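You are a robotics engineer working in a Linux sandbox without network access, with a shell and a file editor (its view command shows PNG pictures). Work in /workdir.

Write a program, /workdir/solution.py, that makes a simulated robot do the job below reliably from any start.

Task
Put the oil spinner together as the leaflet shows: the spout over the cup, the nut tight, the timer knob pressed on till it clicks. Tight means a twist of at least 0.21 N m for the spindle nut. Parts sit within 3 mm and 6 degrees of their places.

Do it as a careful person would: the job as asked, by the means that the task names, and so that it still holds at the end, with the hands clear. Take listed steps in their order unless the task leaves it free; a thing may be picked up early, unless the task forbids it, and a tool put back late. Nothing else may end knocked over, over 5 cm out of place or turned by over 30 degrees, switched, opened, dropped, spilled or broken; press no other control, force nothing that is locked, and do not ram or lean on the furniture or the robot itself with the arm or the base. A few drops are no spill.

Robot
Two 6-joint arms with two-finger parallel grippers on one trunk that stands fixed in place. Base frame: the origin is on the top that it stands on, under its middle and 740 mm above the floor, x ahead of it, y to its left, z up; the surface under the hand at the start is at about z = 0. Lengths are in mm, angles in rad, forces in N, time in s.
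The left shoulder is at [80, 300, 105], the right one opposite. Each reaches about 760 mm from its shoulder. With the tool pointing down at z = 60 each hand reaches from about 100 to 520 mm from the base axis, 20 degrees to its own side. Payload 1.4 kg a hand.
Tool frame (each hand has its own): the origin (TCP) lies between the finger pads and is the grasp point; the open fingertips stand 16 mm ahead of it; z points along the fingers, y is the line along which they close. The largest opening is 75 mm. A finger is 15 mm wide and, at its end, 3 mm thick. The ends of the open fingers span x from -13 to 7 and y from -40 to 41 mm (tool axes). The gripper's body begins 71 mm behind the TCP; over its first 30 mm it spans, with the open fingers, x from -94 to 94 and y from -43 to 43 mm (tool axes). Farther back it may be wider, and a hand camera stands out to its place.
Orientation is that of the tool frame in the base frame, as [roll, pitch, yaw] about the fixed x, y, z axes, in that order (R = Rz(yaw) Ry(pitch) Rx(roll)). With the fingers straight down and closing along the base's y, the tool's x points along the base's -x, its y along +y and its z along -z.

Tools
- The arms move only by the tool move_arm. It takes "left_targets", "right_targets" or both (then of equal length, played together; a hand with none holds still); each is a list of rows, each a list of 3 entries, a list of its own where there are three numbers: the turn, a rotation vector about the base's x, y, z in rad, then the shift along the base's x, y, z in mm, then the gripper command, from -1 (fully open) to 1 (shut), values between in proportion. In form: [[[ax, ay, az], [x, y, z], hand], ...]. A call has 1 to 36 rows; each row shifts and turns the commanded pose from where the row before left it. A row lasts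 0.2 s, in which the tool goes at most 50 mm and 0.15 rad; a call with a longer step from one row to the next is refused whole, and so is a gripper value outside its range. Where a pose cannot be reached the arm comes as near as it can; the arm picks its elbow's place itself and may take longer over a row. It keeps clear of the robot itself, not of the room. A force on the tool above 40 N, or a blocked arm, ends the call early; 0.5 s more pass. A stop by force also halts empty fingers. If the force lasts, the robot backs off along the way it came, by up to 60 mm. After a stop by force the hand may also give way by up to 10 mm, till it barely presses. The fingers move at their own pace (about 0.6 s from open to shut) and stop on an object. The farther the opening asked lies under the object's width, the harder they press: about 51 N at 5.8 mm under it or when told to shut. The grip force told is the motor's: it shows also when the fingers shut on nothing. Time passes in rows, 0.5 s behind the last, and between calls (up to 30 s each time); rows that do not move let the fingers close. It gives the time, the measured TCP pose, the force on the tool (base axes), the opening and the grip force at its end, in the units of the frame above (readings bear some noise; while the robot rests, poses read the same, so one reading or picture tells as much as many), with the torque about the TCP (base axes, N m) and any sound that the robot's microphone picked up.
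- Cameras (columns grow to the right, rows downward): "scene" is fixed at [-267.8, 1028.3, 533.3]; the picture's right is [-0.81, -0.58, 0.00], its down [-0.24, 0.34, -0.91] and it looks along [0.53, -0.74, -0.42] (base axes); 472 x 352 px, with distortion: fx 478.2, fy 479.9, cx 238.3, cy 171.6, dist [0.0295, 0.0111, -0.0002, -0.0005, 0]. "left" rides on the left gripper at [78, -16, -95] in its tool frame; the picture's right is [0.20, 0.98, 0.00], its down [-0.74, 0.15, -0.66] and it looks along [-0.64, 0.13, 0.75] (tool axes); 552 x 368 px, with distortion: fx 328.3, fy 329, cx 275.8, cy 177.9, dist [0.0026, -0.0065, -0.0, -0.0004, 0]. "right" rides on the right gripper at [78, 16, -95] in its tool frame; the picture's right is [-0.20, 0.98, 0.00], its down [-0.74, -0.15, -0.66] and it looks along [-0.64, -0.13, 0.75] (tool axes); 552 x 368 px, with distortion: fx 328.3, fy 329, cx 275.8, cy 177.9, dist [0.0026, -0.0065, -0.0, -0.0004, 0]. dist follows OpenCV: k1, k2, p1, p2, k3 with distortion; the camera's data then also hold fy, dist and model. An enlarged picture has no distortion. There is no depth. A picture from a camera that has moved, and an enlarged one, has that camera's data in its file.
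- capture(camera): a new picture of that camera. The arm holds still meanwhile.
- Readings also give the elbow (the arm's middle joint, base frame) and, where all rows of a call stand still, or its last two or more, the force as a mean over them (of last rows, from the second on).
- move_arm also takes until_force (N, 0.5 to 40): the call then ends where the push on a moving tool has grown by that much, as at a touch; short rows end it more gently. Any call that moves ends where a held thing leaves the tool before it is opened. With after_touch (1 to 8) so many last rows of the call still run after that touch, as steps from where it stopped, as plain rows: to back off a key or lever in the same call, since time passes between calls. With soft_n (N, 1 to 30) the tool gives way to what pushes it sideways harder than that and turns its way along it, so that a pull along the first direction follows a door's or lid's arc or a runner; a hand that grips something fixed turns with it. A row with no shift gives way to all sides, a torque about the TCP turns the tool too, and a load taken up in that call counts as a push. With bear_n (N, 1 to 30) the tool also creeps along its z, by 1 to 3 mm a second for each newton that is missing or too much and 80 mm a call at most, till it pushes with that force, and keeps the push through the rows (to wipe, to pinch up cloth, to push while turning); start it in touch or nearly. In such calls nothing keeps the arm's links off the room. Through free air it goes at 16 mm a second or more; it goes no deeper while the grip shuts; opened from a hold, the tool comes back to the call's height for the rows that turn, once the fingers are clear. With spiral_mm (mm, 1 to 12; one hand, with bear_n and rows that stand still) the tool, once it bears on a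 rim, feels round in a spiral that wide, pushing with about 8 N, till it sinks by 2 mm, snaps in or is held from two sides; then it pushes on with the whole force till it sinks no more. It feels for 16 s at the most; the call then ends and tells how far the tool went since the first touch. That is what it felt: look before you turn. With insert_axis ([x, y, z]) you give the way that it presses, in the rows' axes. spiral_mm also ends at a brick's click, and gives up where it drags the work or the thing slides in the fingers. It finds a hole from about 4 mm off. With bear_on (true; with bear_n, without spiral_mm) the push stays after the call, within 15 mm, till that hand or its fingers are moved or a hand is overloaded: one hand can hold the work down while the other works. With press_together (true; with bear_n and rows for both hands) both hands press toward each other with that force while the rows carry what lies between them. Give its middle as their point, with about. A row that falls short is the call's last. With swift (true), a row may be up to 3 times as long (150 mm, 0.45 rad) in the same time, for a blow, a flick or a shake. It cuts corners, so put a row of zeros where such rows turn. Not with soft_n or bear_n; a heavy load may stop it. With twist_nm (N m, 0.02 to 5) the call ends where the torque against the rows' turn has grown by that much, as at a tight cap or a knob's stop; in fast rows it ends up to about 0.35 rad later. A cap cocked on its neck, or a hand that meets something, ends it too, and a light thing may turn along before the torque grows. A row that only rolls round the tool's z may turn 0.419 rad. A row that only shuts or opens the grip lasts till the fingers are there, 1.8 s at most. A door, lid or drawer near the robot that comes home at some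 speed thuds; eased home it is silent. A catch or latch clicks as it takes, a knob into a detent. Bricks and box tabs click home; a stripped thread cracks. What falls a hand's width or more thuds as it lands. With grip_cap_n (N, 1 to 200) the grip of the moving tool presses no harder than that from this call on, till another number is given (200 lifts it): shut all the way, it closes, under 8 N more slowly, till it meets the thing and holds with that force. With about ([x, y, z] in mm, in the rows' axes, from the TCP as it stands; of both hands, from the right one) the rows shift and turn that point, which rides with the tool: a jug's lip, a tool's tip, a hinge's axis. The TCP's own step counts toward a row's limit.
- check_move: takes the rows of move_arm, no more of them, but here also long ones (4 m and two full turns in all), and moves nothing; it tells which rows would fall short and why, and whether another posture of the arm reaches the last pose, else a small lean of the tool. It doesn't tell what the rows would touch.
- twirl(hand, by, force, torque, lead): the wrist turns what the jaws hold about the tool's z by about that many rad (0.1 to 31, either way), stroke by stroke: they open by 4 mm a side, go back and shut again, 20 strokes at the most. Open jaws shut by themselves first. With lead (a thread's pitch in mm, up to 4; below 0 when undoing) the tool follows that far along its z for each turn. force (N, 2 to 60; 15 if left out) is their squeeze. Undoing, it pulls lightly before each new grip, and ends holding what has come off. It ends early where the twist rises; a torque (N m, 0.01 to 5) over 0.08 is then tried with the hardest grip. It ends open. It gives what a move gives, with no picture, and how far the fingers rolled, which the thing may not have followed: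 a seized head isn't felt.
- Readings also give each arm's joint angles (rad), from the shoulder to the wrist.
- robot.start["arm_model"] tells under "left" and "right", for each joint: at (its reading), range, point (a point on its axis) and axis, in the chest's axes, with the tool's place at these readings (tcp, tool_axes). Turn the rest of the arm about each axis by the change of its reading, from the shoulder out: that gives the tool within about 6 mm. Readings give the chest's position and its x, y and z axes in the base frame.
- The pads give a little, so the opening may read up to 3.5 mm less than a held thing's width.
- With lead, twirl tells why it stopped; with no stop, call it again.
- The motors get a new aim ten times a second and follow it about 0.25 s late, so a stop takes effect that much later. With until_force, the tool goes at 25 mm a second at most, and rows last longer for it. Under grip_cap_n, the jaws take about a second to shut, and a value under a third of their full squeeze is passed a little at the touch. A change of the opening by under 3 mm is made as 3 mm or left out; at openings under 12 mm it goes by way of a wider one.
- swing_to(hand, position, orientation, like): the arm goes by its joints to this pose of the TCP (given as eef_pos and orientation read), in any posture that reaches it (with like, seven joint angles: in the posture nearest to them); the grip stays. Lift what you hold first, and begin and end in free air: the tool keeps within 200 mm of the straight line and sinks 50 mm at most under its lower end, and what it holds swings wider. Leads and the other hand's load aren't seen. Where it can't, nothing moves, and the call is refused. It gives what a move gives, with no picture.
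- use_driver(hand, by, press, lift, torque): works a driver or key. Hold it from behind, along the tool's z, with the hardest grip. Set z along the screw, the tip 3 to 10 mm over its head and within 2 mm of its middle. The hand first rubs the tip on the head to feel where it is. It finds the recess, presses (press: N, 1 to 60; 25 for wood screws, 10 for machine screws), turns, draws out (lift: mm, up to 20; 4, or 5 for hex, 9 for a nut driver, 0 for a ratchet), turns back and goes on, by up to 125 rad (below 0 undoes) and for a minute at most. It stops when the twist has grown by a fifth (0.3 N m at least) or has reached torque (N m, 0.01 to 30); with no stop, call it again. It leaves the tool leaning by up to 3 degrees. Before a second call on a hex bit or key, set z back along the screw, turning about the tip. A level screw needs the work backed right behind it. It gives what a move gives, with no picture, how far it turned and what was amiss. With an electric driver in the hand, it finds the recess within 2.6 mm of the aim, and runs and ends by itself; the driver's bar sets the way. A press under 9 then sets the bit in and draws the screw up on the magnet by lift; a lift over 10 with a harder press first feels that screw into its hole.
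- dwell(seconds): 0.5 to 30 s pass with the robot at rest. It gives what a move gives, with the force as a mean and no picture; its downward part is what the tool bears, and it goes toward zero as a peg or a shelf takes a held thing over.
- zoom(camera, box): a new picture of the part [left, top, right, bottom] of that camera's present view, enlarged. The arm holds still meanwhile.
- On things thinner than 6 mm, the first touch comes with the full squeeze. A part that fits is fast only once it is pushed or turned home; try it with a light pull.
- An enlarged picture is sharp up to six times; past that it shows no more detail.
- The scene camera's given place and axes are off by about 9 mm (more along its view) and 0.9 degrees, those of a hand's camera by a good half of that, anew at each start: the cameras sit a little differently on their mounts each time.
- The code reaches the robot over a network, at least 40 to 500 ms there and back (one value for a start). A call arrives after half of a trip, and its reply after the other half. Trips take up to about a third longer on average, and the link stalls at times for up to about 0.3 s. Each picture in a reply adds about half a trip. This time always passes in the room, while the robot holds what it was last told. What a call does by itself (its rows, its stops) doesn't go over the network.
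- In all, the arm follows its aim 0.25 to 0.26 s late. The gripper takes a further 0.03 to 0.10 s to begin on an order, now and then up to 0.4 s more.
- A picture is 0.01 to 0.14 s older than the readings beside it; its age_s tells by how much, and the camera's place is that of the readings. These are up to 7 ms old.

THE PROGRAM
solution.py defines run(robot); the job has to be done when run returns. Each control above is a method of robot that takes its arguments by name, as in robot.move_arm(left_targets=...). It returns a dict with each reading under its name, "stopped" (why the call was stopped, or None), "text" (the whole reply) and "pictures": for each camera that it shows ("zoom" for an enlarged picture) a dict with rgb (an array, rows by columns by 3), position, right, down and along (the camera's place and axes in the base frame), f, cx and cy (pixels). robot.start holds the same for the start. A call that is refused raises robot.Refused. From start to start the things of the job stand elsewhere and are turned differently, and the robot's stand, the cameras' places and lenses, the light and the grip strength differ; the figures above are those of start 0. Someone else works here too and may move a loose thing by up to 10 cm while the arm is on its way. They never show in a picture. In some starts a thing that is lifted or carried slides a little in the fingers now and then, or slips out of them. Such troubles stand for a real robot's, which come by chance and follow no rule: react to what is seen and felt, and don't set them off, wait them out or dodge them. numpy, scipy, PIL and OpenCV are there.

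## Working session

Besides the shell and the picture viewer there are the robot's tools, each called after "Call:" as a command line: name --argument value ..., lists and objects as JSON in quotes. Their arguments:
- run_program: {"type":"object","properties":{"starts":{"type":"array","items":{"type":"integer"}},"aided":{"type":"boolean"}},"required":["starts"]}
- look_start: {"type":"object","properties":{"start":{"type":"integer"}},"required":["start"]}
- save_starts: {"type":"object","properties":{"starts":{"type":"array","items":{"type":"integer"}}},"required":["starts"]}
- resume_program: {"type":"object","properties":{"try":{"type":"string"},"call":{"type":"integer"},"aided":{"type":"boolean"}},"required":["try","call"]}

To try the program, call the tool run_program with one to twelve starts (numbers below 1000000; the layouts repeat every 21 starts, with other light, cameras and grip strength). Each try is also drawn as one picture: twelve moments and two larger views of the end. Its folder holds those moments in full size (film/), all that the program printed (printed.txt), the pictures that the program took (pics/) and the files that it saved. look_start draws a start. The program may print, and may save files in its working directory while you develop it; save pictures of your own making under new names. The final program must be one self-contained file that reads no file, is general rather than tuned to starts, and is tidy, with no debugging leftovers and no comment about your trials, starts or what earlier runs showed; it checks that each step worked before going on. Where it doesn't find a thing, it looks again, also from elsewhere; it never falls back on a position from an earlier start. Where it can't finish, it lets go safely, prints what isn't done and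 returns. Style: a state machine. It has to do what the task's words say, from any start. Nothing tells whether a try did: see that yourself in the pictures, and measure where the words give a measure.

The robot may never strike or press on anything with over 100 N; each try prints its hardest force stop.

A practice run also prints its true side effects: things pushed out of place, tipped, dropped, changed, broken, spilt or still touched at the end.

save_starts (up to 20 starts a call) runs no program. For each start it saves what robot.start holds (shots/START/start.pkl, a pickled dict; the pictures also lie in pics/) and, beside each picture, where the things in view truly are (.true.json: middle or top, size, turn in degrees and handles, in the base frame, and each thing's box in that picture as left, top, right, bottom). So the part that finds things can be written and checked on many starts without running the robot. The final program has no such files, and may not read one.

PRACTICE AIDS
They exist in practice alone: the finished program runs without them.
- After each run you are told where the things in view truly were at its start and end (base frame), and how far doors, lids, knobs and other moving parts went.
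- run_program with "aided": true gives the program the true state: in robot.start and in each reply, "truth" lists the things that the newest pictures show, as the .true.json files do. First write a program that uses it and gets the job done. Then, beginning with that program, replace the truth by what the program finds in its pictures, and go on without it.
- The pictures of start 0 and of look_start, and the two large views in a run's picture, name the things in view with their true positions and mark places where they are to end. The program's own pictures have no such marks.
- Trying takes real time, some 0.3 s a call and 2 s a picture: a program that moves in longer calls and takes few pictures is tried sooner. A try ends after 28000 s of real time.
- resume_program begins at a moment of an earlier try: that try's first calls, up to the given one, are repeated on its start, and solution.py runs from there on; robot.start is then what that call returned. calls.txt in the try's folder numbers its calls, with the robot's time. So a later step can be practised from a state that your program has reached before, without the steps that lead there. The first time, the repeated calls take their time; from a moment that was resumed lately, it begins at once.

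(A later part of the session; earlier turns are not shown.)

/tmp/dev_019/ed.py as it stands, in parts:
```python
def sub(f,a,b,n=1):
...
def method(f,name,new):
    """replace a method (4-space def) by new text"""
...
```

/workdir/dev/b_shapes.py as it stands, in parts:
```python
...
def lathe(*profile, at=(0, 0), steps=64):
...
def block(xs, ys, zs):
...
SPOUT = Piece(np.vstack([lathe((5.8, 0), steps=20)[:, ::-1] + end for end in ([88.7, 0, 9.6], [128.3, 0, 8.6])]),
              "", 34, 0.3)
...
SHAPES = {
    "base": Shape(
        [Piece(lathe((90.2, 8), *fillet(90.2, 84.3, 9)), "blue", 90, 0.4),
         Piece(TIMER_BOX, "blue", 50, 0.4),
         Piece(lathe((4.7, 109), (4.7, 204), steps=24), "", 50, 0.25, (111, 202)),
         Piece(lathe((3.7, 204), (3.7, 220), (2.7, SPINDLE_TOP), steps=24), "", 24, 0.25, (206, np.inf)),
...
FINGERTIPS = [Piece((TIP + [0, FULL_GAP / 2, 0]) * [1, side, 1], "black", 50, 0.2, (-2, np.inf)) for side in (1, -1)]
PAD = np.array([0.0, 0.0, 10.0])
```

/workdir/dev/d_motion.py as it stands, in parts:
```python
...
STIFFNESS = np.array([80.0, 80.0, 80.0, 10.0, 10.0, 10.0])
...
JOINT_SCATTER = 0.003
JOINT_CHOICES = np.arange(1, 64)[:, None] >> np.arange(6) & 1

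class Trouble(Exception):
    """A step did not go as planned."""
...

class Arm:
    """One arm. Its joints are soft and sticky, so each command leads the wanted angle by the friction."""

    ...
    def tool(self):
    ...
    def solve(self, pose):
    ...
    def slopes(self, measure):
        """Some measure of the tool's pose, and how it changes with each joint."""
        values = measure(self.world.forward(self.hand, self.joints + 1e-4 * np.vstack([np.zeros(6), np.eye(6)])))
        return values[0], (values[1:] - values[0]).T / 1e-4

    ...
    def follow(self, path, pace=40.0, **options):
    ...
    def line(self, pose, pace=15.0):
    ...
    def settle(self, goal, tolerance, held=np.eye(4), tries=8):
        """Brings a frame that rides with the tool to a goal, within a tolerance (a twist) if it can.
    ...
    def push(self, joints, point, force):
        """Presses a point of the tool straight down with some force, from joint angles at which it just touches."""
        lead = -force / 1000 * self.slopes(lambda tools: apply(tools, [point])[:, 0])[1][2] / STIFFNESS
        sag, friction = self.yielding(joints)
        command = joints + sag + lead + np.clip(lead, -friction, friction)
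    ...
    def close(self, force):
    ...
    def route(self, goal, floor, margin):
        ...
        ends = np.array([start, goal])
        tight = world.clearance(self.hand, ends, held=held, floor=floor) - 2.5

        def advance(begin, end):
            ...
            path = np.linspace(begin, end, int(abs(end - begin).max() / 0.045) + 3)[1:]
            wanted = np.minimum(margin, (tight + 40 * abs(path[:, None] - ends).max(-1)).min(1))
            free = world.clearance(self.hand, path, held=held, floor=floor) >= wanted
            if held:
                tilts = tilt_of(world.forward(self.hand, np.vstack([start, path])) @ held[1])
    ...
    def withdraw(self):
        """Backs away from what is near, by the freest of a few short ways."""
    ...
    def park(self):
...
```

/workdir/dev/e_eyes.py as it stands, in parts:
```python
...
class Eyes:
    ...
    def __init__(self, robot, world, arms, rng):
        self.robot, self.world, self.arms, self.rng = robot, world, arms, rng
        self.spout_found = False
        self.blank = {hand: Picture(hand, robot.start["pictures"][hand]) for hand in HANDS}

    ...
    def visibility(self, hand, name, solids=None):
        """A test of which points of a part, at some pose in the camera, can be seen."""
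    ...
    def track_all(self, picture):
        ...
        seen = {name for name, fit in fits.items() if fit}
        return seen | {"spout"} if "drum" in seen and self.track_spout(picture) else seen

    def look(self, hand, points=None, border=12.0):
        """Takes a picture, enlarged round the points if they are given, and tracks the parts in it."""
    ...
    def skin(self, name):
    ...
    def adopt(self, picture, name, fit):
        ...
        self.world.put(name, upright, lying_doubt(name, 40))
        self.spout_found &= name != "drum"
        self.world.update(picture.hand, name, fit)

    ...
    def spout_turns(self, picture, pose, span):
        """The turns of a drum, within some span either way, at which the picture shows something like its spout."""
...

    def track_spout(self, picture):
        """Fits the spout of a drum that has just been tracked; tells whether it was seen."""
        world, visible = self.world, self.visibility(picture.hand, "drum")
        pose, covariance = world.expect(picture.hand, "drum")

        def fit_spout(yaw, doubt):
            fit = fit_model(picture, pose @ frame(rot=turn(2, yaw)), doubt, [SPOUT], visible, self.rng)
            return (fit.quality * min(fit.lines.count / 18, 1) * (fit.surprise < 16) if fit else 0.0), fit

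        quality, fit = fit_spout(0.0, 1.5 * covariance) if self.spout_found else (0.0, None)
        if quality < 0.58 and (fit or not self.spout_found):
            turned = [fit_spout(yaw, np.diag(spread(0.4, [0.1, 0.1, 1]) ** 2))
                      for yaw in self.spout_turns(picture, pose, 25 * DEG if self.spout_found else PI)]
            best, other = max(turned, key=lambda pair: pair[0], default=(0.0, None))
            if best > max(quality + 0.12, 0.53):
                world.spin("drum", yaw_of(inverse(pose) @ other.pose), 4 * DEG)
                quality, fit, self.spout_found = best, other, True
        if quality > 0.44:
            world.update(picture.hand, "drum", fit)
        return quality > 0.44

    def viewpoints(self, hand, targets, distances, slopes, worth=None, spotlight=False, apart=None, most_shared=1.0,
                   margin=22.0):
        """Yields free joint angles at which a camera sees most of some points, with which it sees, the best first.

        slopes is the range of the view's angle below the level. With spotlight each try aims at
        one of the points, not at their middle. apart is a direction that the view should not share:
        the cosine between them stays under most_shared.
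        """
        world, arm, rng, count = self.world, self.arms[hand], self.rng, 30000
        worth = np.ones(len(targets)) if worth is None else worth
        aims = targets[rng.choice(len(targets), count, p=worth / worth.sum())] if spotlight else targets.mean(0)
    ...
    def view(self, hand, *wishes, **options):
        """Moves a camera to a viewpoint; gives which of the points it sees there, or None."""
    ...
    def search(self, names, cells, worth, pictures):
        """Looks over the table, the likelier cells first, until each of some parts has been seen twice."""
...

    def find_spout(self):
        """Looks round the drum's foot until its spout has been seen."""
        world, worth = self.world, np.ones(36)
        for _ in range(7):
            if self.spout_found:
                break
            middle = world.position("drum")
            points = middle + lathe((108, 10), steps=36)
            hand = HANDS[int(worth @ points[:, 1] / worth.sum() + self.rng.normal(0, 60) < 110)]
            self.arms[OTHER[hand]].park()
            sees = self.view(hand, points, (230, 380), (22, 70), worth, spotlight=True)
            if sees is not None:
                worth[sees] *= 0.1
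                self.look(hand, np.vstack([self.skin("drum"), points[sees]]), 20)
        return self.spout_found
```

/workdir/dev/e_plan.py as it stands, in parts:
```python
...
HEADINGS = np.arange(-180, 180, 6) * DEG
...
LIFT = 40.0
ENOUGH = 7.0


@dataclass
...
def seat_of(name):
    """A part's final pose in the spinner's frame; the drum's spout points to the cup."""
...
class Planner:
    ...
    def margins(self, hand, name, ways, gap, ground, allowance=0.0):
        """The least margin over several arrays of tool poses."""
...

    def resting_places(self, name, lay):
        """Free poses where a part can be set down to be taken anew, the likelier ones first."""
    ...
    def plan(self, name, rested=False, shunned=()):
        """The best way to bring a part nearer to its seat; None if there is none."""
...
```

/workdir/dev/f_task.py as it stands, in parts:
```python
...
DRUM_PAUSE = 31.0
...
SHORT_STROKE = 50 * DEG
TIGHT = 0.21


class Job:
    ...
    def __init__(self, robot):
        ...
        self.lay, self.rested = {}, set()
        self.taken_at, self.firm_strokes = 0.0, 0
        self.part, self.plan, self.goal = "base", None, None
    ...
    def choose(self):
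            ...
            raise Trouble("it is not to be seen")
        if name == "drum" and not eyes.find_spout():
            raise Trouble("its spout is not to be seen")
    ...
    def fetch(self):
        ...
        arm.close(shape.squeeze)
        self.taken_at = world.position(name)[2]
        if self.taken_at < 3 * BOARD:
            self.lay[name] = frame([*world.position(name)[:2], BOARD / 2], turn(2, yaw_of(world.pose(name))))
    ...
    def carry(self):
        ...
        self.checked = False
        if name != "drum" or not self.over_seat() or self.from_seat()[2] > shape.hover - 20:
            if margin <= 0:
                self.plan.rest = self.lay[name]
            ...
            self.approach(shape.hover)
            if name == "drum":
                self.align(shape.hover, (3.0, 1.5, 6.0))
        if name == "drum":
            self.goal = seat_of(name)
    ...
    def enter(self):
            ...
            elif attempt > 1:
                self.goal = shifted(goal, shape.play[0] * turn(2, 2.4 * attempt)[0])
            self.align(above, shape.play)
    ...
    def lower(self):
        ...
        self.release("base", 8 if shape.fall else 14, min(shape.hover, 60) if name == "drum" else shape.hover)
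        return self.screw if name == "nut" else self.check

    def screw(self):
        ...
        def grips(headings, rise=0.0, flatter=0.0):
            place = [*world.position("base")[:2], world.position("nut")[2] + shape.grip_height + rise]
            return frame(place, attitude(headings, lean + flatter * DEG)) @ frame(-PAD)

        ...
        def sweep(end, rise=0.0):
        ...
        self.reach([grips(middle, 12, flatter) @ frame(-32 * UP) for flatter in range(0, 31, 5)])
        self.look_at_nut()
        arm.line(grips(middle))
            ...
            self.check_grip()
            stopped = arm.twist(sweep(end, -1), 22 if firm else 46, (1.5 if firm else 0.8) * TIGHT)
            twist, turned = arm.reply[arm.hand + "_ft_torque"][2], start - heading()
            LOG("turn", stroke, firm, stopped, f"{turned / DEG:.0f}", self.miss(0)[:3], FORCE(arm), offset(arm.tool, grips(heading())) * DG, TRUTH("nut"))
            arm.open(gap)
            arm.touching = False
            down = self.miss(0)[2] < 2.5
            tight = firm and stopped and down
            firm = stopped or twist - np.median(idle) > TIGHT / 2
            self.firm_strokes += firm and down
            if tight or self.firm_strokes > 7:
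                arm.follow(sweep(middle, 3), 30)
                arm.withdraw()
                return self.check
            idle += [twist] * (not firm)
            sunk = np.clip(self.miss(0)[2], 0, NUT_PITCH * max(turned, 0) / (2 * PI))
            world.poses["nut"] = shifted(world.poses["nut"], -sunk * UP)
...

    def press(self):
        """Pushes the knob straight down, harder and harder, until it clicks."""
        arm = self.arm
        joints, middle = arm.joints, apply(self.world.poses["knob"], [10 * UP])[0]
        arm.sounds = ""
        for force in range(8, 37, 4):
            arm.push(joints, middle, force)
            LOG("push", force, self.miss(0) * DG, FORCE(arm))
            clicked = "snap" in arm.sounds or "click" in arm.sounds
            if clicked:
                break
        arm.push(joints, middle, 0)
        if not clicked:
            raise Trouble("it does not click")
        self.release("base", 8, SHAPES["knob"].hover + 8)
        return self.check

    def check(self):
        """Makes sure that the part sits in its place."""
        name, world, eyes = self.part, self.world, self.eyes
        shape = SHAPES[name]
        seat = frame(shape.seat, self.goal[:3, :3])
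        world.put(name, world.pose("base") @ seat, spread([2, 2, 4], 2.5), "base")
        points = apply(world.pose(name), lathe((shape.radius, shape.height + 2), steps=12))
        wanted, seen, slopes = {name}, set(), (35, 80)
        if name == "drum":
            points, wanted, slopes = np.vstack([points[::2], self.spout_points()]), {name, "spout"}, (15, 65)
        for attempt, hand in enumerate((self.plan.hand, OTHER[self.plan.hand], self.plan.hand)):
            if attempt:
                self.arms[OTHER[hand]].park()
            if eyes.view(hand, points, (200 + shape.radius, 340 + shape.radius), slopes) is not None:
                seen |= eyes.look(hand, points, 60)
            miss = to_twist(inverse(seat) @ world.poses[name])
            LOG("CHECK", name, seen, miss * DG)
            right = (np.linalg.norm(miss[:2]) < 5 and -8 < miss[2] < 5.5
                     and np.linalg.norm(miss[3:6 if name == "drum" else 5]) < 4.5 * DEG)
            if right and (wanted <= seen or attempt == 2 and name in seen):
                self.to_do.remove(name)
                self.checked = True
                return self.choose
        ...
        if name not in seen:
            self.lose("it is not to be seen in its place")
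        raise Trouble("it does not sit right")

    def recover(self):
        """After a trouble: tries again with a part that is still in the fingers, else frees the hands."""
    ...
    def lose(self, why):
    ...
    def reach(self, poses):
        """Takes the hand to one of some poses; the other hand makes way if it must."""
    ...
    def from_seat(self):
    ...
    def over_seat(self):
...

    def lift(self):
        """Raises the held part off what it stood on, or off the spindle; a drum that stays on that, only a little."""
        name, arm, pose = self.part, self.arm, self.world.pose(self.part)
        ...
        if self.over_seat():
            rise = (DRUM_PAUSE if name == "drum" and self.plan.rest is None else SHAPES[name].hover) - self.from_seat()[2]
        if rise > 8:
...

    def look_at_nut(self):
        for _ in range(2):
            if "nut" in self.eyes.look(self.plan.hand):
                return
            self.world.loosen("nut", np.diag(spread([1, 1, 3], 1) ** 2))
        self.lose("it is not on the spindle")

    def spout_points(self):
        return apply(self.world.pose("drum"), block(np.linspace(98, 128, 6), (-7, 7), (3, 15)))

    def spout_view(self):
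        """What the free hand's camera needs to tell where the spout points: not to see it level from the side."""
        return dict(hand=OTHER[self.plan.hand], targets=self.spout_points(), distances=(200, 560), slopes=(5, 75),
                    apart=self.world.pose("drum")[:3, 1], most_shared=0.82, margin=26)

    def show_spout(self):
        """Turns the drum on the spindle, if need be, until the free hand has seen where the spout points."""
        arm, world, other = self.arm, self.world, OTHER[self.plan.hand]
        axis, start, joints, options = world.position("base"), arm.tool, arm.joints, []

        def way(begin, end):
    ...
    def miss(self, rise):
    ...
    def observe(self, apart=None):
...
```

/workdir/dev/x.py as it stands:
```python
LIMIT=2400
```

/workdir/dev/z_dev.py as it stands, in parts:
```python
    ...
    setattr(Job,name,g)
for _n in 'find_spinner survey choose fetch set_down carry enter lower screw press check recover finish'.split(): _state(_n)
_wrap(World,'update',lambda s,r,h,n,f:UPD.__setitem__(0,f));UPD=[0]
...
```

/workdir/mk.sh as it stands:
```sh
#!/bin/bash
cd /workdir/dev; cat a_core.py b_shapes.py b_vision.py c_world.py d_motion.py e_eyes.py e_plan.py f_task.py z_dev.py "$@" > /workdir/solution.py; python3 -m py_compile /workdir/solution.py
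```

```bash
cd /workdir; grep -h "^real" runs/020_start*/log.txt; cat dev/b_vision.py; nproc
```

```text
real 2400s (robot 1988) cpu 272 calls 901 pics 256 rss 303
real 1572s (robot 1411) cpu 79 calls 593 pics 180 rss 290
real 2130s (robot 1891) cpu 154 calls 1104 pics 340 rss 315
real 2124s (robot 1856) cpu 158 calls 869 pics 264 rss 291
real 1418s (robot 1256) cpu 81 calls 669 pics 201 rss 290
real 1537s (robot 1316) cpu 132 calls 570 pics 172 rss 314
real 1051s (robot 912) cpu 75 calls 464 pics 151 rss 308
real 1648s (robot 1420) cpu 123 calls 643 pics 193 rss 291
real 1537s (robot 1380) cpu 75 calls 599 pics 174 rss 305
real 1514s (robot 1342) cpu 91 calls 564 pics 150 rss 264
real 1707s (robot 1521) cpu 96 calls 639 pics 199 rss 290
real 1803s (robot 1564) cpu 137 calls 759 pics 274 rss 260


# ---------------------------------------------------------------- pictures

def ramp(value, low, high):
    return np.clip((value - low) / (high - low), 0, 1)


def colour_match(rgb, colour):
    """How well colours (..., 3; 0 to 1) fit a named colour, from 0 to 1."""
    r, g, b = np.moveaxis(rgb, -1, 0)
    top = rgb.max(-1) + 0.02
    saturation = (top - 0.02 - rgb.min(-1)) / top
    if colour == "blue":
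        return ramp((b - r) / top, 0.22, 0.42) * ramp((b - g) / top, -0.25, -0.1)
    if colour == "red":
        return ramp((r - g) / top, 0.3, 0.48) * ramp((g - b) / top, 0.3, 0.2)
    if colour == "yellow":
        return ramp((g - b) / top, 0.42, 0.6) * ramp(r / top, 0.6, 0.8)
    if colour == "brass":
        return ramp(saturation, 0.4, 0.75) * ramp((g - b) / top, 0.2, 0.35)
    if colour == "white":
        return ramp(abs(r - b) / top, 0.42, 0.24) * ramp(saturation, 0.6, 0.4) * ramp(r, 0.2, 0.75)
    if colour == "black":
        return ramp(top, 0.48, 0.2) * ramp(saturation * top, 0.16, 0.08)
    return ramp(saturation * top, 0.3, 0.12)


class Picture:
    """An undistorted picture, with what is needed to project into it."""

    def __init__(self, hand, shot):
        self.hand = hand
        self.focal = np.array([shot["f"], shot.get("fy", shot["f"])])
        self.centre = np.array([shot["cx"], shot["cy"]])
        rgb = np.ascontiguousarray(shot["rgb"])
        if np.any(shot.get("dist", 0)):
            matrix = np.array([[self.focal[0], 0, shot["cx"]], [0, self.focal[1], shot["cy"]], [0, 0, 1]])
            maps = cv2.initUndistortRectifyMap(matrix, np.asarray(shot["dist"], float), None, matrix,
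                                               rgb.shape[1::-1], cv2.CV_32FC1)
            rgb = cv2.remap(rgb, *maps, cv2.INTER_LINEAR, borderMode=cv2.BORDER_REPLICATE)
        self.rgb = rgb.astype(np.float32) / 255
        self.size = np.array(rgb.shape[1::-1])

    def project(self, points):
        return points[..., :2] / np.maximum(points[..., 2:], 1.0) * self.focal + self.centre

    def contains(self, pixels, border=3):
        return ((pixels >= border) & (pixels <= self.size - 1 - border)).all(-1)

    def sample(self, pixels, image=None):
        pixels = pixels.astype(np.float32)
        return cv2.remap(self.rgb if image is None else image, pixels[..., 0], pixels[..., 1], cv2.INTER_LINEAR,
                         borderMode=cv2.BORDER_REPLICATE)


def outline(picture, pose, piece):
    """Points on a convex piece's outline as a camera sees it, with their outward normals."""
    seen = apply(pose, piece.points)
    points, seen = piece.points[seen[:, 2] > 12], seen[seen[:, 2] > 12]
    if len(points) < 3:
        return np.zeros((0, 3)), np.zeros((0, 2))
    pixels = picture.project(seen)
    first = cv2.convexHull(pixels.astype(np.float32), returnPoints=False).ravel()
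    second = np.roll(first, -1)
    edges = pixels[second] - pixels[first]
    lengths = np.linalg.norm(edges, axis=1) + 1e-9
    ends = np.cumsum(lengths)
    count = int(np.clip(ends[-1] / 4, 8, max(piece.samples, piece.samples * ends[-1] / 1200)))
    along = (np.arange(min(count, 600)) + 0.5) * ends[-1] / min(count, 600)
    edge = np.searchsorted(ends, along)
    share = 1 - (ends[edge] - along) / lengths[edge]
    near, far = seen[first[edge], 2], seen[second[edge], 2]
    share = share * near / (share * near + (1 - share) * far)
    result = points[first[edge]] + share[:, None] * (points[second[edge]] - points[first[edge]])
    normals = edges[edge][:, ::-1] * [1, -1] / lengths[edge, None]
    keep = (result[:, 2] >= piece.heights[0]) & (result[:, 2] <= piece.heights[1])
    return result[keep], normals[keep]


def behind_solids(eye, points, solids):
    """Which points an upright cylinder hides from the eye (all in the cylinders' frame)."""
    ray = points - eye
    hidden = np.zeros(ray.shape[:-1], bool)
    ray = ray * (1 - 1.5 / np.linalg.norm(ray, axis=-1, keepdims=True))
    flat = (ray[..., :2] ** 2).sum(-1) + 1e-9
    rise = np.where(abs(ray[..., 2]) < 1e-6, 1e-6, ray[..., 2])
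    for x, y, radius, low, high, wall in solids:
        start = eye[..., :2] - [x, y]
        closest = -(ray[..., :2] * start).sum(-1) / flat
        square = closest ** 2 - ((start ** 2).sum(-1) - (radius - 1.2) ** 2) / flat
        half = np.sqrt(np.maximum(square, 0))
        levels = (low + 0.8 - eye[..., 2]) / rise, (high - 0.8 - eye[..., 2]) / rise
        enter, leave = np.maximum(np.minimum(*levels), 0), np.minimum(np.maximum(*levels), 1)
        if wall:
            hit = ((enter < closest - half) & (closest - half < leave)
                   | (enter < closest + half) & (closest + half < leave))
        else:
            hit = np.maximum(enter, closest - half) < np.minimum(leave, closest + half)
        hidden |= hit & (square > 0)
    return hidden


def behind_hull(eye, points, planes, margin):
    """Which points a convex body, grown by a margin, hides from the eye."""
    start = eye @ planes[:, :3].T + planes[:, 3] - margin
    slope = (points - eye) @ planes[:, :3].T
    crossing = -start / np.where(abs(slope) < 1e-9, 1e-9, slope)
    enter = np.where(slope < 0, crossing, 0).max(-1)
    leave = np.where(slope >= 0, crossing, 1).min(-1)
    return enter < np.minimum(leave, 1)


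def behind_spheres(eye, points, centres, radii):
    """Which points the spheres hide from the eye; those right beside the eye do not count."""
    ray, away = (points - eye)[..., None, :], centres - eye[..., None, :]
    share = np.clip((ray * away).sum(-1) / (ray * ray).sum(-1), 0, 1)
    near = np.linalg.norm(away - share[..., None] * ray, axis=-1) < radii
    return (near & (np.linalg.norm(away, axis=-1) > radii + 60)).any(-1)


def behind_gripper(eye, points, gap, margin):
    """Which points the gripper hides from the eye (all in the tool's frame)."""
    hidden = behind_hull(eye, points, HOUSING_PLANES, margin)
    for side in (1, -1):
        mirror, offset = np.array([1, side, 1]), np.array([0, gap / 2, 0])
        hidden |= behind_hull(eye * mirror - offset, points * mirror - offset, FINGER_PLANES, margin)
    return hidden


class Lines:
    """Short search lines across a model's outlines, and how much each place on them looks like the edge."""

    def __init__(self, picture, pose, pieces, visible, covariance, longest, off_colour):
        parts = [outline(picture, pose, piece) for piece in pieces]
        which = np.concatenate([np.full(len(part[0]), i) for i, part in enumerate(parts)])
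        points, normals = (np.concatenate([part[k] for part in parts]) for k in (0, 1))
        seen = apply(pose, points)
        pixels = picture.project(seen)
        keep = picture.contains(pixels) & visible(points, pose)
        self.points, self.which, self.normals, self.pixels, seen = (
            a[keep] for a in (points, which, normals, pixels, seen))
        self.count = len(self.points)
        if self.count < 8:
            return
        self.scale = picture.focal[0] / seen[:, 2]
        across = np.column_stack([self.normals * picture.focal / seen[:, 2:], np.zeros(self.count)])
        across[:, 2] = -(across[:, :2] * seen[:, :2]).sum(1) / seen[:, 2]
        across = across @ pose[:3, :3]
        self.jacobian = np.hstack([across, np.cross(self.points, across)])
        self.noise = np.hypot(0.6, self.scale * np.array([piece.slack for piece in pieces])[self.which])
        doubt = np.sqrt(np.einsum("ni,ij,nj->n", self.jacobian, covariance, self.jacobian))
        self.reach = int(np.clip(3.2 * doubt.max() + 6, 8, longest))
        self.offsets = np.arange(-self.reach, self.reach + 1.0)
        self.strength = self._edges(picture, pieces, off_colour)

    def _edges(self, picture, pieces, off_colour):
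        grid = self.pixels[:, None] + self.offsets[:, None] * self.normals[:, None]
        tangent = self.normals[:, None, ::-1] * [1, -1]
        steps = np.arange(-3, 4.0)
        stack = np.stack([picture.sample(grid + step * tangent) for step in steps])
        colours = stack.mean(0)
        self.slope = np.linalg.norm(gaussian_filter1d(np.sqrt(colours + 0.01), 1.0, axis=1, order=1), axis=2)
        lengthwise = np.linalg.norm(np.sqrt(stack[4:].mean(0) + 0.01) - np.sqrt(stack[:3].mean(0) + 0.01), axis=2) / 4
        slope = np.maximum(self.slope - 0.7 * maximum_filter1d(lengthwise, 3, axis=1), 0)
        strength = slope ** 2 / (slope ** 2 + 0.009 ** 2) * (0.7 + 0.3 * ramp(slope, 0.01, 0.05))
        for index, piece in enumerate(pieces):
            rows = self.which == index
            if piece.colour and rows.any():
                match = np.pad(gaussian_filter1d(colour_match(colours[rows], piece.colour), 0.8, axis=1),
                               ((0, 0), (3, 3)), "edge")
                inner, outer = match[:, :-6], match[:, 6:]
                strength[rows] *= off_colour + (1 - off_colour) * ramp(inner, 0.1, 0.5) * ramp(inner - outer, -0.25, 0.3)
        peaks = (self.slope >= maximum_filter1d(self.slope, 3, axis=1)) & picture.contains(grid, 2)
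        peaks[:, [0, -1]] = False
        return strength * peaks

    def support(self):
        """Each line's support for the edge lying at each offset."""
        gaps = self.offsets[:, None] - self.offsets
        width = np.median(self.noise) * 1.5
        near = min(int(3 * width) + 1, self.reach)
        padded = np.pad(self.strength, ((0, 0), (near, near)))
        return np.max([padded[:, near + k:near + k + len(gaps)] * np.exp(-0.5 * (k / width) ** 2)
                       for k in range(-near, near + 1)], axis=0)

    def consensus(self, mean, covariance, rng, tries=500):
        """The twist that most lines agree with, from random chains of edge choices."""
        twists, covariances = np.tile(mean, (tries, 1)), np.tile(covariance, (tries, 1, 1))
        weights = self.strength.max(1) + 0.02
        for line in rng.choice(self.count, (14, tries), p=weights / weights.sum()):
            row = self.jacobian[line]
            gain = np.einsum("tij,tj->ti", covariances, row)
            variance = (gain * row).sum(1) + 2 * self.noise[line] ** 2
            misses = self.offsets - (row * twists).sum(1)[:, None]
            odds = np.cumsum(self.strength[line] ** 2 * np.exp(-0.5 * misses ** 2 / variance[:, None]), axis=1)
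            draw = rng.random(tries) * (odds[:, -1] + 0.04)
            pick = np.minimum((odds < draw[:, None]).sum(1), len(self.offsets) - 1)
            step = gain * ((draw < odds[:, -1]) / variance)[:, None]
            twists += step * misses[np.arange(tries), pick][:, None]
            covariances -= step[:, :, None] * gain[:, None]
        support, precision = self.support(), np.linalg.inv(covariance)

        def worth(candidates):
            index = np.clip(np.rint(candidates @ self.jacobian.T).astype(int) + self.reach, 0, 2 * self.reach)
            away = candidates - mean
            return (support[np.arange(self.count), index].sum(1) * min(1.0, 80 / self.count)
                    - 0.35 * np.einsum("ti,ij,tj->t", away, precision, away))

        best = twists[np.argsort(-worth(twists))[:8]]
        best = np.array([self.refine(twist, mean, precision, (3, 2, 1.5))[0] for twist in best])
        return best[np.argmax(worth(best))]

    def refine(self, twist, mean, precision, widths):
        """Weighted least squares on the nearest edges: the twist, its equations and each line's weight."""
        rows = np.arange(self.count)
        dilution = max(1.0, self.count / 24)
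        for width in widths:
            misses = (self.offsets - (self.jacobian @ twist)[:, None]) / (width * self.noise[:, None])
            odds = self.strength * np.exp(-0.5 * misses ** 2)
            pick = np.clip(odds.argmax(1), 1, len(self.offsets) - 2)
            weight = odds[rows, pick]
            before, at, after = (self.slope[rows, pick + k] for k in (-1, 0, 1))
            found = self.offsets[pick] + np.clip((after - before) / (2 * (2 * at - before - after) + 1e-9), -0.5, 0.5)
            weighted = self.jacobian.T * weight / self.noise ** 2 / dilution
            information, vector = weighted @ self.jacobian, weighted @ found
            twist = np.linalg.solve(information + precision, vector + precision @ mean)
        return twist, information, vector, weight


@dataclass
class Fit:
    """A model's pose in a camera, and the equations that the edges give for a twist of that pose."""
    pose: np.ndarray
    information: np.ndarray
    vector: np.ndarray
    quality: float
    surprise: float
    lines: Lines
    weight: np.ndarray

    def share(self, index):
        rows = self.lines.which == index
        return self.weight[rows].sum() / max(rows.sum(), 6)


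def fit_model(picture, guess, covariance, pieces, visible, rng, off_colour=0.08):
    """Fits a model to the picture's edges near a guessed pose; None where too little of it is in view.

    off_colour is how much an edge counts where the colour inside it is not the piece's own.
    """
    pose, precision = guess, np.linalg.inv(covariance)
    for longest in (110, 30, 10, 8):
        mean = to_twist(inverse(pose) @ guess)
        lines = Lines(picture, pose, pieces, visible, covariance, longest, off_colour)
        if lines.count < 8:
            return None
        if longest == 110:
            twist = lines.consensus(mean, covariance, rng)
        elif longest == 30:
            local = np.linalg.inv(precision + lines.jacobian.T @ lines.jacobian / lines.count / 4)
            twist = lines.consensus(local @ precision @ mean, local, rng, 200)
        else:
            twist, information, vector, weight = lines.refine(np.zeros(6), mean, precision, (2.5, 2, 2))
        pose = pose @ from_twist(twist)
    away = twist - mean
    return Fit(pose, information, vector - information @ twist, weight.mean(), away @ precision @ away, lines, weight)
2
```

```bash
cd /workdir; python3 mont.py /tmp/m.png 2 1 runs/020_start19/o561r.jpg runs/020_start19/o563r.jpg runs/020_start19/o565r.jpg; grep -h -B1 -A3 "left the tool" runs/020_start{13,15,17}/log.txt | grep -E "left the tool" | cut -c1-60; for s in 13 15 17; do grep -A14 "arm stopped.*left the tool" runs/020_start$s/log.txt | grep -E "NEW|err" | head -4; done
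```

```text
  #811 move_arm STOP stopped in row 10 (right hand): the hel
lid: the right arm stopped: stopped in row 10 (right hand): 
  #1074 move_arm STOP stopped in row 4 (right hand): the hel
lid: the right arm stopped: stopped in row 4 (right hand): t
  #43 move_arm STOP stopped in row 6 (left hand): the held t
cup: the left arm stopped: stopped in row 6 (left hand): the
  #816r base q0.66 s4 n67 7/6/-/-/-/3  err [ 9.  -0.7 -0.3] tilt 0.2/0 yaw 0.1
  #816r lid q0.62 s10 n121 8/7/6  err [11.9 -0.3  2.2] tilt 4.5/4
  #816r NEW lid q0.63 s4 n121 7/7/6 [ 530.6 -319.3    8.4] err [11.7 -0.4  2.3] tilt 4.4/4
  #818r base q0.71 s5 n74 8/6/-/-/-/5  err [ 9.2 -0.7 -0.3] tilt 0.1/0 yaw 0.0
  #1079r lid q0.57 s9 n106 5/7/6  err [-1.9  4.3 -7.6] tilt 5.5/10
  #1082l lid q0.62 s18 n115 7/6/5  err [ 1.6  1.9 -6.7] tilt 5.4/10
  #47l cup q0.80 s8 n83 8/8  err [ 4.7  1.8 -2.4] tilt 1.9/0
  #49l cup q0.79 s3 n103 7/9  err [ 4.4  1.9 -1.9] tilt 1.0/0
  #52l cup q0.75 s4 n110 6/9  err [ 3.7  0.4 -0.1] tilt 0.6/0
  #55l cup q0.82 s2 n110 7/10  err [5.2 0.4 0. ] tilt 0.9/0
```

View /tmp/m.png

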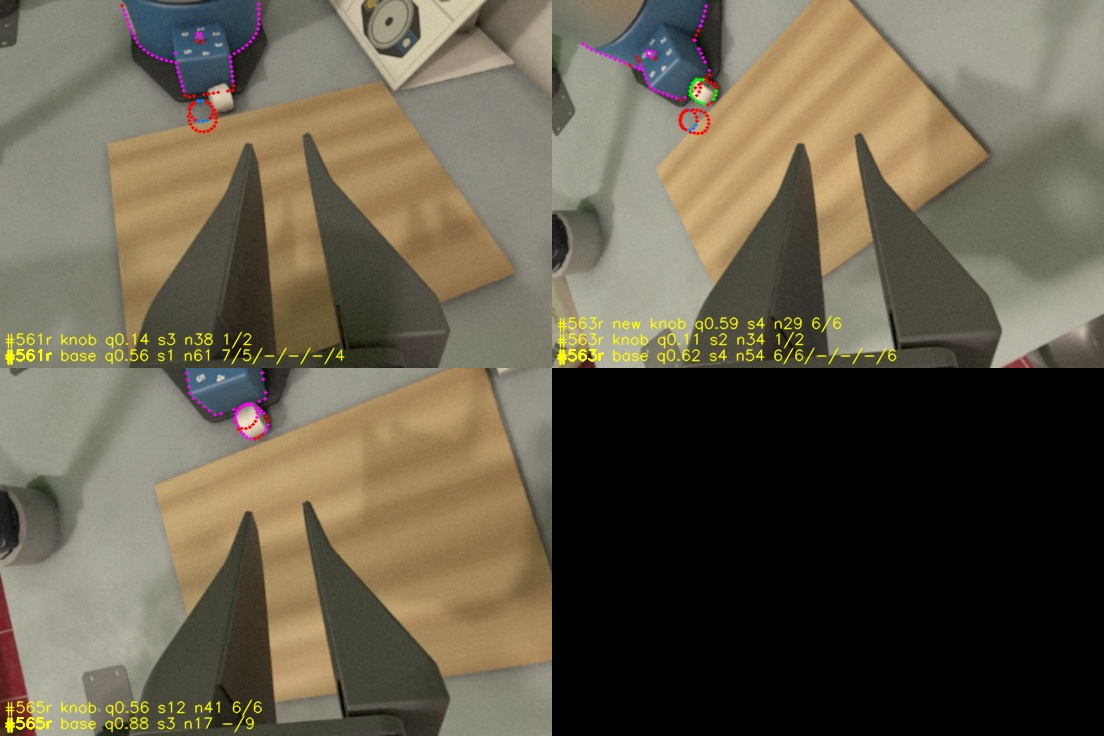

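```bash
cd /workdir/dev; cp -r /workdir/dev /tmp/dev_020; cat ed.py; cat > p1.py <<'E'
from ed import *
# 1. route
sub('d_motion.py','''        tight = world.clearance(self.hand, ends, held=held, floor=floor) - 2.5
''','''        tight = world.clearance(self.hand, ends, held=held) - 2.5
        lowest = world.clearance(self.hand, ends, held=held, floor=1000.0) + 1000 - 2.5
''')
sub('d_motion.py','''            wanted = np.minimum(margin, (tight + 40 * abs(path[:, None] - ends).max(-1)).min(1))
            free = world.clearance(self.hand, path, held=held, floor=floor) >= wanted
''','''            gain = 40 * abs(path[:, None] - ends).max(-1)
            wanted = np.minimum(margin, (tight + gain).min(1))
            floors = np.minimum(floor, (lowest + gain).min(1) - wanted)
            free = world.clearance(self.hand, path, held=held, floor=floors[:, None]) >= wanted
''')
# push
sub('d_motion.py','''        lead = -force / 1000 * self.slopes(lambda tools: apply(tools, [point])[:, 0])[1][2] / STIFFNESS
''','''        lead = force * lead_per_newton(self.world, self.hand, joints, point)
''')
sub('d_motion.py','''class Arm:
''','''def lead_per_newton(world, hand, q, point):
    """How far commands must lead joint angles for a point of the tool to press straight down."""
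    heights = apply(world.forward(hand, q[..., None, :] + NUDGES), [point])[..., 0, 2]
    return (heights[..., :1] - heights[..., 1:]) / NUDGE / 1000 / STIFFNESS


class Arm:
''')
sub('d_motion.py','''JOINT_CHOICES = ''','''NUDGE = 1e-4
NUDGES = NUDGE * np.vstack([np.zeros(6), np.eye(6)])
JOINT_CHOICES = ''')
sub('d_motion.py','''self.joints + 1e-4 * np.vstack([np.zeros(6), np.eye(6)])))
        return values[0], (values[1:] - values[0]).T / 1e-4''','''self.joints + NUDGES))
        return values[0], (values[1:] - values[0]).T / NUDGE''')
sub('b_shapes.py','''PAD = np.array([0.0, 0.0, 10.0])''','''PAD = np.array([0.0, 0.0, 10.0])
FINGER_END = np.array([0.0, 0.0, 16.0])''')
sub('e_plan.py','''    def resting_places(self, name, lay):''','''    def poke(self, top):
        """The hand and the tool axes with which shut fingertips best press down on a point."""
        heading, lean, roll = block(HEADINGS[::3], np.arange(10, 65, 5) * DEG, HEADINGS[::3]).T
        tools, options = frame(top, attitude(heading, lean) @ turn(2, roll)) @ frame(-FINGER_END), []
        for hand in HANDS:
            margin = self.margins(hand, "knob", [tools, shifted(tools, 15 * UP)], 0.0, 6)
            for k in np.argsort(5 * lean - margin.clip(None, 12))[:40]:
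                q = self.world.solve(hand, tools[k])
                command = q + HARDEST_PUSH * lead_per_newton(self.world, hand, q, FINGER_END)
                points, radii, _ = arm_spheres(hand, command[None], 0.0, self.world.mounts[hand])
                room = min((foot_distance(points) - radii).min(), 100 * joint_room(command))
                options.append((min(margin[k], room, 12) - 5 * lean[k], hand, tools[k, :3, :3]))
        return max(options, key=lambda option: option[0])[1:]

    def resting_places(self, name, lay):''')
sub('e_plan.py','ENOUGH = 7.0\n','ENOUGH = 7.0\nHARDEST_PUSH = 35\n')
# spout
sub('e_eyes.py','        self.spout_found = False\n','        self.spout_views = []\n')
sub('e_eyes.py','''        self.spout_found &= name != "drum"
''','''        if name == "drum":
            self.spout_views = []
''')
method('e_eyes.py','track_spout','''    def track_spout(self, picture):
        """Fits the spout of a drum that has just been tracked; tells whether it was seen.

        Other edges can look like it, so it counts as found only once it has been seen from two places.
        """
        world, visible = self.world, self.visibility(picture.hand, "drum")
        pose, covariance = world.expect(picture.hand, "drum")
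        found, eye = len(self.spout_views) > 1, world.camera(picture.hand)[:3, 3]

        def fit_spout(yaw, doubt):
            fit = fit_model(picture, pose @ frame(rot=turn(2, yaw)), doubt, [SPOUT], visible, self.rng)
            return (fit.quality * min(fit.lines.count / 18, 1) * (fit.surprise < 16) if fit else 0.0), fit

        quality, fit = fit_spout(0.0, 1.5 * covariance) if self.spout_views else (0.0, None)
        if quality < 0.58 and (fit or not found):
            turned = [fit_spout(yaw, np.diag(spread(0.4, [0.1, 0.1, 1]) ** 2))
                      for yaw in self.spout_turns(picture, pose, 25 * DEG if found else PI)]
            best, other = max(turned, key=lambda pair: pair[0], default=(0.0, None))
            if best > max(quality + 0.12, 0.53):
                quality, fit, angle = best, other, yaw_of(inverse(pose) @ other.pose)
                world.spin("drum", angle, 4 * DEG)
                if not found and abs(angle) > 7 * DEG:
                    self.spout_views = []
        if quality > 0.44:
            world.update(picture.hand, "drum", fit)
            if all(np.linalg.norm(eye - other) > 50 for other in self.spout_views):
                self.spout_views.append(eye)
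        elif not found and fit and fit.lines.count >= 18:
            self.spout_views = []
        return quality > 0.44
''')
method('e_eyes.py','find_spout','''    def find_spout(self):
        """Looks round the drum's foot until its spout has been seen from two places."""
        world, unseen = self.world, np.ones(36)
        for _ in range(10):
            if len(self.spout_views) > 1:
                break
            points, worth, apart = world.position("drum") + lathe((108, 10), steps=36), unseen, None
            if self.spout_views:
                spout = apply(world.pose("drum"), [[108, 0, 10]])[0]
                worth = unseen + 20 * (np.linalg.norm(points - spout, axis=1) < 20)
                apart = (spout - self.spout_views[0]) / np.linalg.norm(spout - self.spout_views[0])
            hand = HANDS[int(worth @ points[:, 1] / worth.sum() + self.rng.normal(0, 60) < 110)]
            self.arms[OTHER[hand]].park()
            sees = self.view(hand, points, (230, 380), (22, 70), worth, spotlight=True, apart=apart)
            if sees is not None:
                unseen[sees] *= 0.1
                self.look(hand, np.vstack([self.skin("drum"), points[sees]]), 20)
        return bool(self.spout_views)
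''')
f='f_task.py'
sub(f,'self.taken_at, self.firm_strokes = 0.0, 0','self.taken_at, self.firm_strokes, self.fast = 0.0, 0, False')
sub(f,'''        self.taken_at = world.position(name)[2]
''','''        self.taken_at, self.fast = world.position(name)[2], name not in ("nut", "knob")
''')
sub(f,'''        if name != "drum" or not self.over_seat() or self.from_seat()[2] > shape.hover - 20:
''','''        if not self.stays_on_spindle():
''')
sub(f,'''shifted(goal, shape.play[0] * turn(2, 2.4 * attempt)[0])''','''shifted(goal, (0.6 + 0.3 * attempt) * shape.play[0] * turn(2, 2.4 * attempt)[0])''')
sub(f,'''            stopped = arm.twist(sweep(end, -1), 22 if firm else 46, (1.5 if firm else 0.8) * TIGHT)
            twist, turned = arm.reply[arm.hand + "_ft_torque"][2], start - heading()
''','''            stopped = arm.twist(sweep(end, -1), 22 if firm else 46, (1.5 if firm else 1.2) * TIGHT)
            reading, turned = arm.reply[arm.hand + "_ft_torque"][2], start - heading()
''')
sub(f,'''            down = self.miss(0)[2] < 2.5
            tight = firm and stopped and down
            firm = stopped or twist - np.median(idle) > TIGHT / 2
            self.firm_strokes += firm and down
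            if tight or self.firm_strokes > 7:
                arm.follow(sweep(middle, 3), 30)
                arm.withdraw()
                return self.check
            idle += [twist] * (not firm)
''','''            twist = reading - np.median(idle)
            strained = stopped or twist > TIGHT / 2
            self.firm_strokes += firm and strained
            self.fast = firm and (stopped or twist > 1.3 * TIGHT) and self.miss(0)[2] < 4 or self.firm_strokes > 6
            if self.fast:
                arm.follow(sweep(middle, 3), 30)
                arm.withdraw()
                return self.check
            firm = strained
            idle += [reading] * (not firm)
''')
sub(f,'''            place = [*world.position("base")[:2], world.position("nut")[2] + shape.grip_height + rise]
            return frame(place, attitude''','''            height = shape.seat[2] + np.clip(self.from_seat()[2], -5, 12) + shape.grip_height + rise
            return frame(world.position("base") + height * UP, attitude''')
method(f,'press','''    def press(self):
        """Pushes the knob down its shaft with the grip that brought it; a flat grip only starts it on its way."""
        flat = self.arm.tool[2, 2] > -np.cos(47 * DEG)
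        self.push_home(apply(self.world.poses["knob"], [10 * UP])[0], 8 if flat else HARDEST_PUSH)
        self.release("base", 8, SHAPES["knob"].hover + 8)
        return self.check if self.fast else self.poke

    def poke(self):
        """Presses the knob home with the shut fingertips, from as straight above as there is room for."""
        world = self.world

        def tips(rise):
            return frame(world.position("knob") + (SHAPES["knob"].height + rise) * UP, axes) @ frame(-FINGER_END)

        self.plan.hand, axes = self.planner.poke(world.position("knob") + SHAPES["knob"].height * UP)
        arm = self.arm
        self.arms[OTHER[arm.hand]].park()
        arm.close(200)
        self.reach([tips(14) @ frame(-back * UP) for back in (30, 15, 0)])
        world.loosen("knob", np.diag(spread([1, 1, 2], 2) ** 2))
        if "knob" not in self.eyes.look(arm.hand) and "knob" not in self.observe() or not self.over_seat():
            self.lose("it is not on its shaft")
        arm.line(tips(14))
        self.eyes.look(arm.hand)
        arm.settle(tips(8), spread(2, 5))
        arm.touching = True
        arm.line(shifted(arm.tool, -7 * UP), 5)
        self.push_home(FINGER_END, HARDEST_PUSH)
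        arm.line(tips(14), 10)
        arm.touching = False
        arm.withdraw()
        if not self.fast:
            raise Trouble("it does not click")
        return self.check
''')
sub(f,'''            right = (np.linalg.norm(miss[:2]) < 5 and -8 < miss[2] < 5.5
                     and np.linalg.norm(miss[3:6 if name == "drum" else 5]) < 4.5 * DEG)
            if right and (wanted <= seen or attempt == 2 and name in seen):
                self.to_do.remove(name)
''','''            right = (np.linalg.norm(miss[:2]) < 5 and -8 < miss[2] < (5.5 if self.fast else 12)
                     and np.linalg.norm(miss[3:6 if name == "drum" else 5]) < (4.5 if self.fast else 9) * DEG)
            if right and (wanted <= seen or attempt == 2 and name in seen and self.troubles[name] > 2):
                if not self.fast:
                    return self.screw if name == "nut" else self.poke
                self.to_do.remove(name)
''')
sub(f,'''            self.lose("it is not to be seen in its place")
''','''            self.lose("it is not to be seen in its place")
        if wanted - seen:
            eyes.spout_views = []
''')
sub(f,'''        world.put(name, world.pose("base") @ seat, spread([2, 2, 4], 2.5), "base")
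''','''        world.put(name, world.pose("base") @ shifted(seat, 4 * UP * (not self.fast)), spread([2, 2, 4], 2.5), "base")
''')
sub(f,'''            return self.screw if name == "nut" else self.check
        return self.onward''','''            return self.check
        return self.onward''')
sub(f,'''    def lift(self):
        """Raises the held part off what it stood on, or off the spindle; a drum that stays on that, only a little."""''','''    def stays_on_spindle(self):
        """Whether the part is the drum, is well down the spindle, and needs only a small turn there."""
        turned = yaw_of(inverse(self.world.pose("base") @ seat_of("drum")) @ self.world.pose(self.part))
        return (self.part == "drum" and self.plan.rest is None and self.over_seat() and abs(turned) < 30 * DEG
                and self.from_seat()[2] < SHAPES["drum"].hover - 20)

    def lift(self):
        """Raises the held part off what it stood on, or off the spindle; a drum that stays on that, only a little."""''')
sub(f,'''(DRUM_PAUSE if name == "drum" and self.plan.rest is None else SHAPES[name].hover)''','''(DRUM_PAUSE if self.stays_on_spindle() else SHAPES[name].hover)''')
method(f,'look_at_nut','''    def look_at_nut(self):
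        """Follows the nut down the spindle, as long as the drum's rim does not hide it."""
        if "nut" not in self.eyes.look(self.plan.hand):
            self.world.loosen("nut", np.diag(spread([0.5, 0.5, 2], 1) ** 2))

    def push_home(self, point, most):
        """Presses a point of the tool straight down, harder and harder, until the knob clicks."""
        arm = self.arm
        joints, arm.sounds = arm.joints, ""
        try:
            for force in range(8, most + 1, 3):
                if not re.search(CLICK, arm.sounds):
                    arm.push(joints, point, force)
                    LOG("push", force, self.miss(0) * DG, FORCE(arm))
        except Trouble as trouble:
            print(trouble)
        self.fast = bool(re.search(CLICK, arm.sounds))
        arm.push(joints, point, 0)
''')
sub(f,'TIGHT = 0.21\n','TIGHT = 0.21\nCLICK = "snap|click"\n')
sub('z_dev.py','screw press check','screw press poke check')
E
python3 p1.py; cd ..; ./mk.sh x.py; python3 dev/lint.py; grep -n "spout_found" solution.py
```

```text
def sub(f,a,b,n=1):
    s=open(f).read(); assert s.count(a)>=1,(f,a)
    if n==1: assert s.count(a)==1,(f,a,s.count(a))
    open(f,'w').write(s.replace(a,b))
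def method(f,name,new):
    """replace a method (4-space def) by new text"""
    import re
    s=open(f).read(); m=re.search(r'^    def '+name+r'\(.*?(?=^    (?:def |@|# ----)|^\S|\Z)',s,re.S|re.M); assert m,name
    tail=m.group(0)[len(m.group(0).rstrip('\n')):]
    open(f,'w').write(s[:m.start()]+new.strip('\n')+tail+s[m.end():])
unused ['os']
```

```bash
cd /workdir; ls dev; wc -l dev/a_core.py dev/b_*.py dev/c_world.py dev/d_motion.py dev/e_*.py dev/f_task.py dev/z_dev.py; cat mk.sh; cat dev/x.py
```

```text
a1.py
a2.py
a3.py
a4.py
a5.py
a6.py
a_core.py
b_shapes.py
b_vision.py
c_world.py
d_motion.py
e1.py
e2.py
e3.py
e_eyes.py
e_plan.py
ed.py
f_task.py
kin.py
lint.py
off.py
offl.py
old
p1.py
sh0.py
st.py
t1.py
t10.py
t11.py
t12.py
t13.py
t14.py
t15.py
t16.py
t17.py
t18.py
t19.py
t2.py
t20.py
t21.py
t22.py
t23.py
t24.py
t25.py
t26.py
t27.py
t28.py
t29.py
t3.py
t30.py
t31.py
t32.py
t33.py
t34.py
t35.py
t36.py
t37.py
t38.py
t4.py
t40.py
t41.py
t42.py
t43.py
t5.py
t6.py
t7.py
t8.py
t9.py
vis.py
x.py
x1.py
x2.py
xh.py
z_dev.py
   171 dev/a_core.py
   150 dev/b_shapes.py
   267 dev/b_vision.py
   277 dev/c_world.py
   343 dev/d_motion.py
   377 dev/e_eyes.py
   205 dev/e_plan.py
   611 dev/f_task.py
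   100 dev/z_dev.py
  2501 total
#!/bin/bash
cd /workdir/dev; cat a_core.py b_shapes.py b_vision.py c_world.py d_motion.py e_eyes.py e_plan.py f_task.py z_dev.py "$@" > /workdir/solution.py; python3 -m py_compile /workdir/solution.py
LIMIT=2400
```

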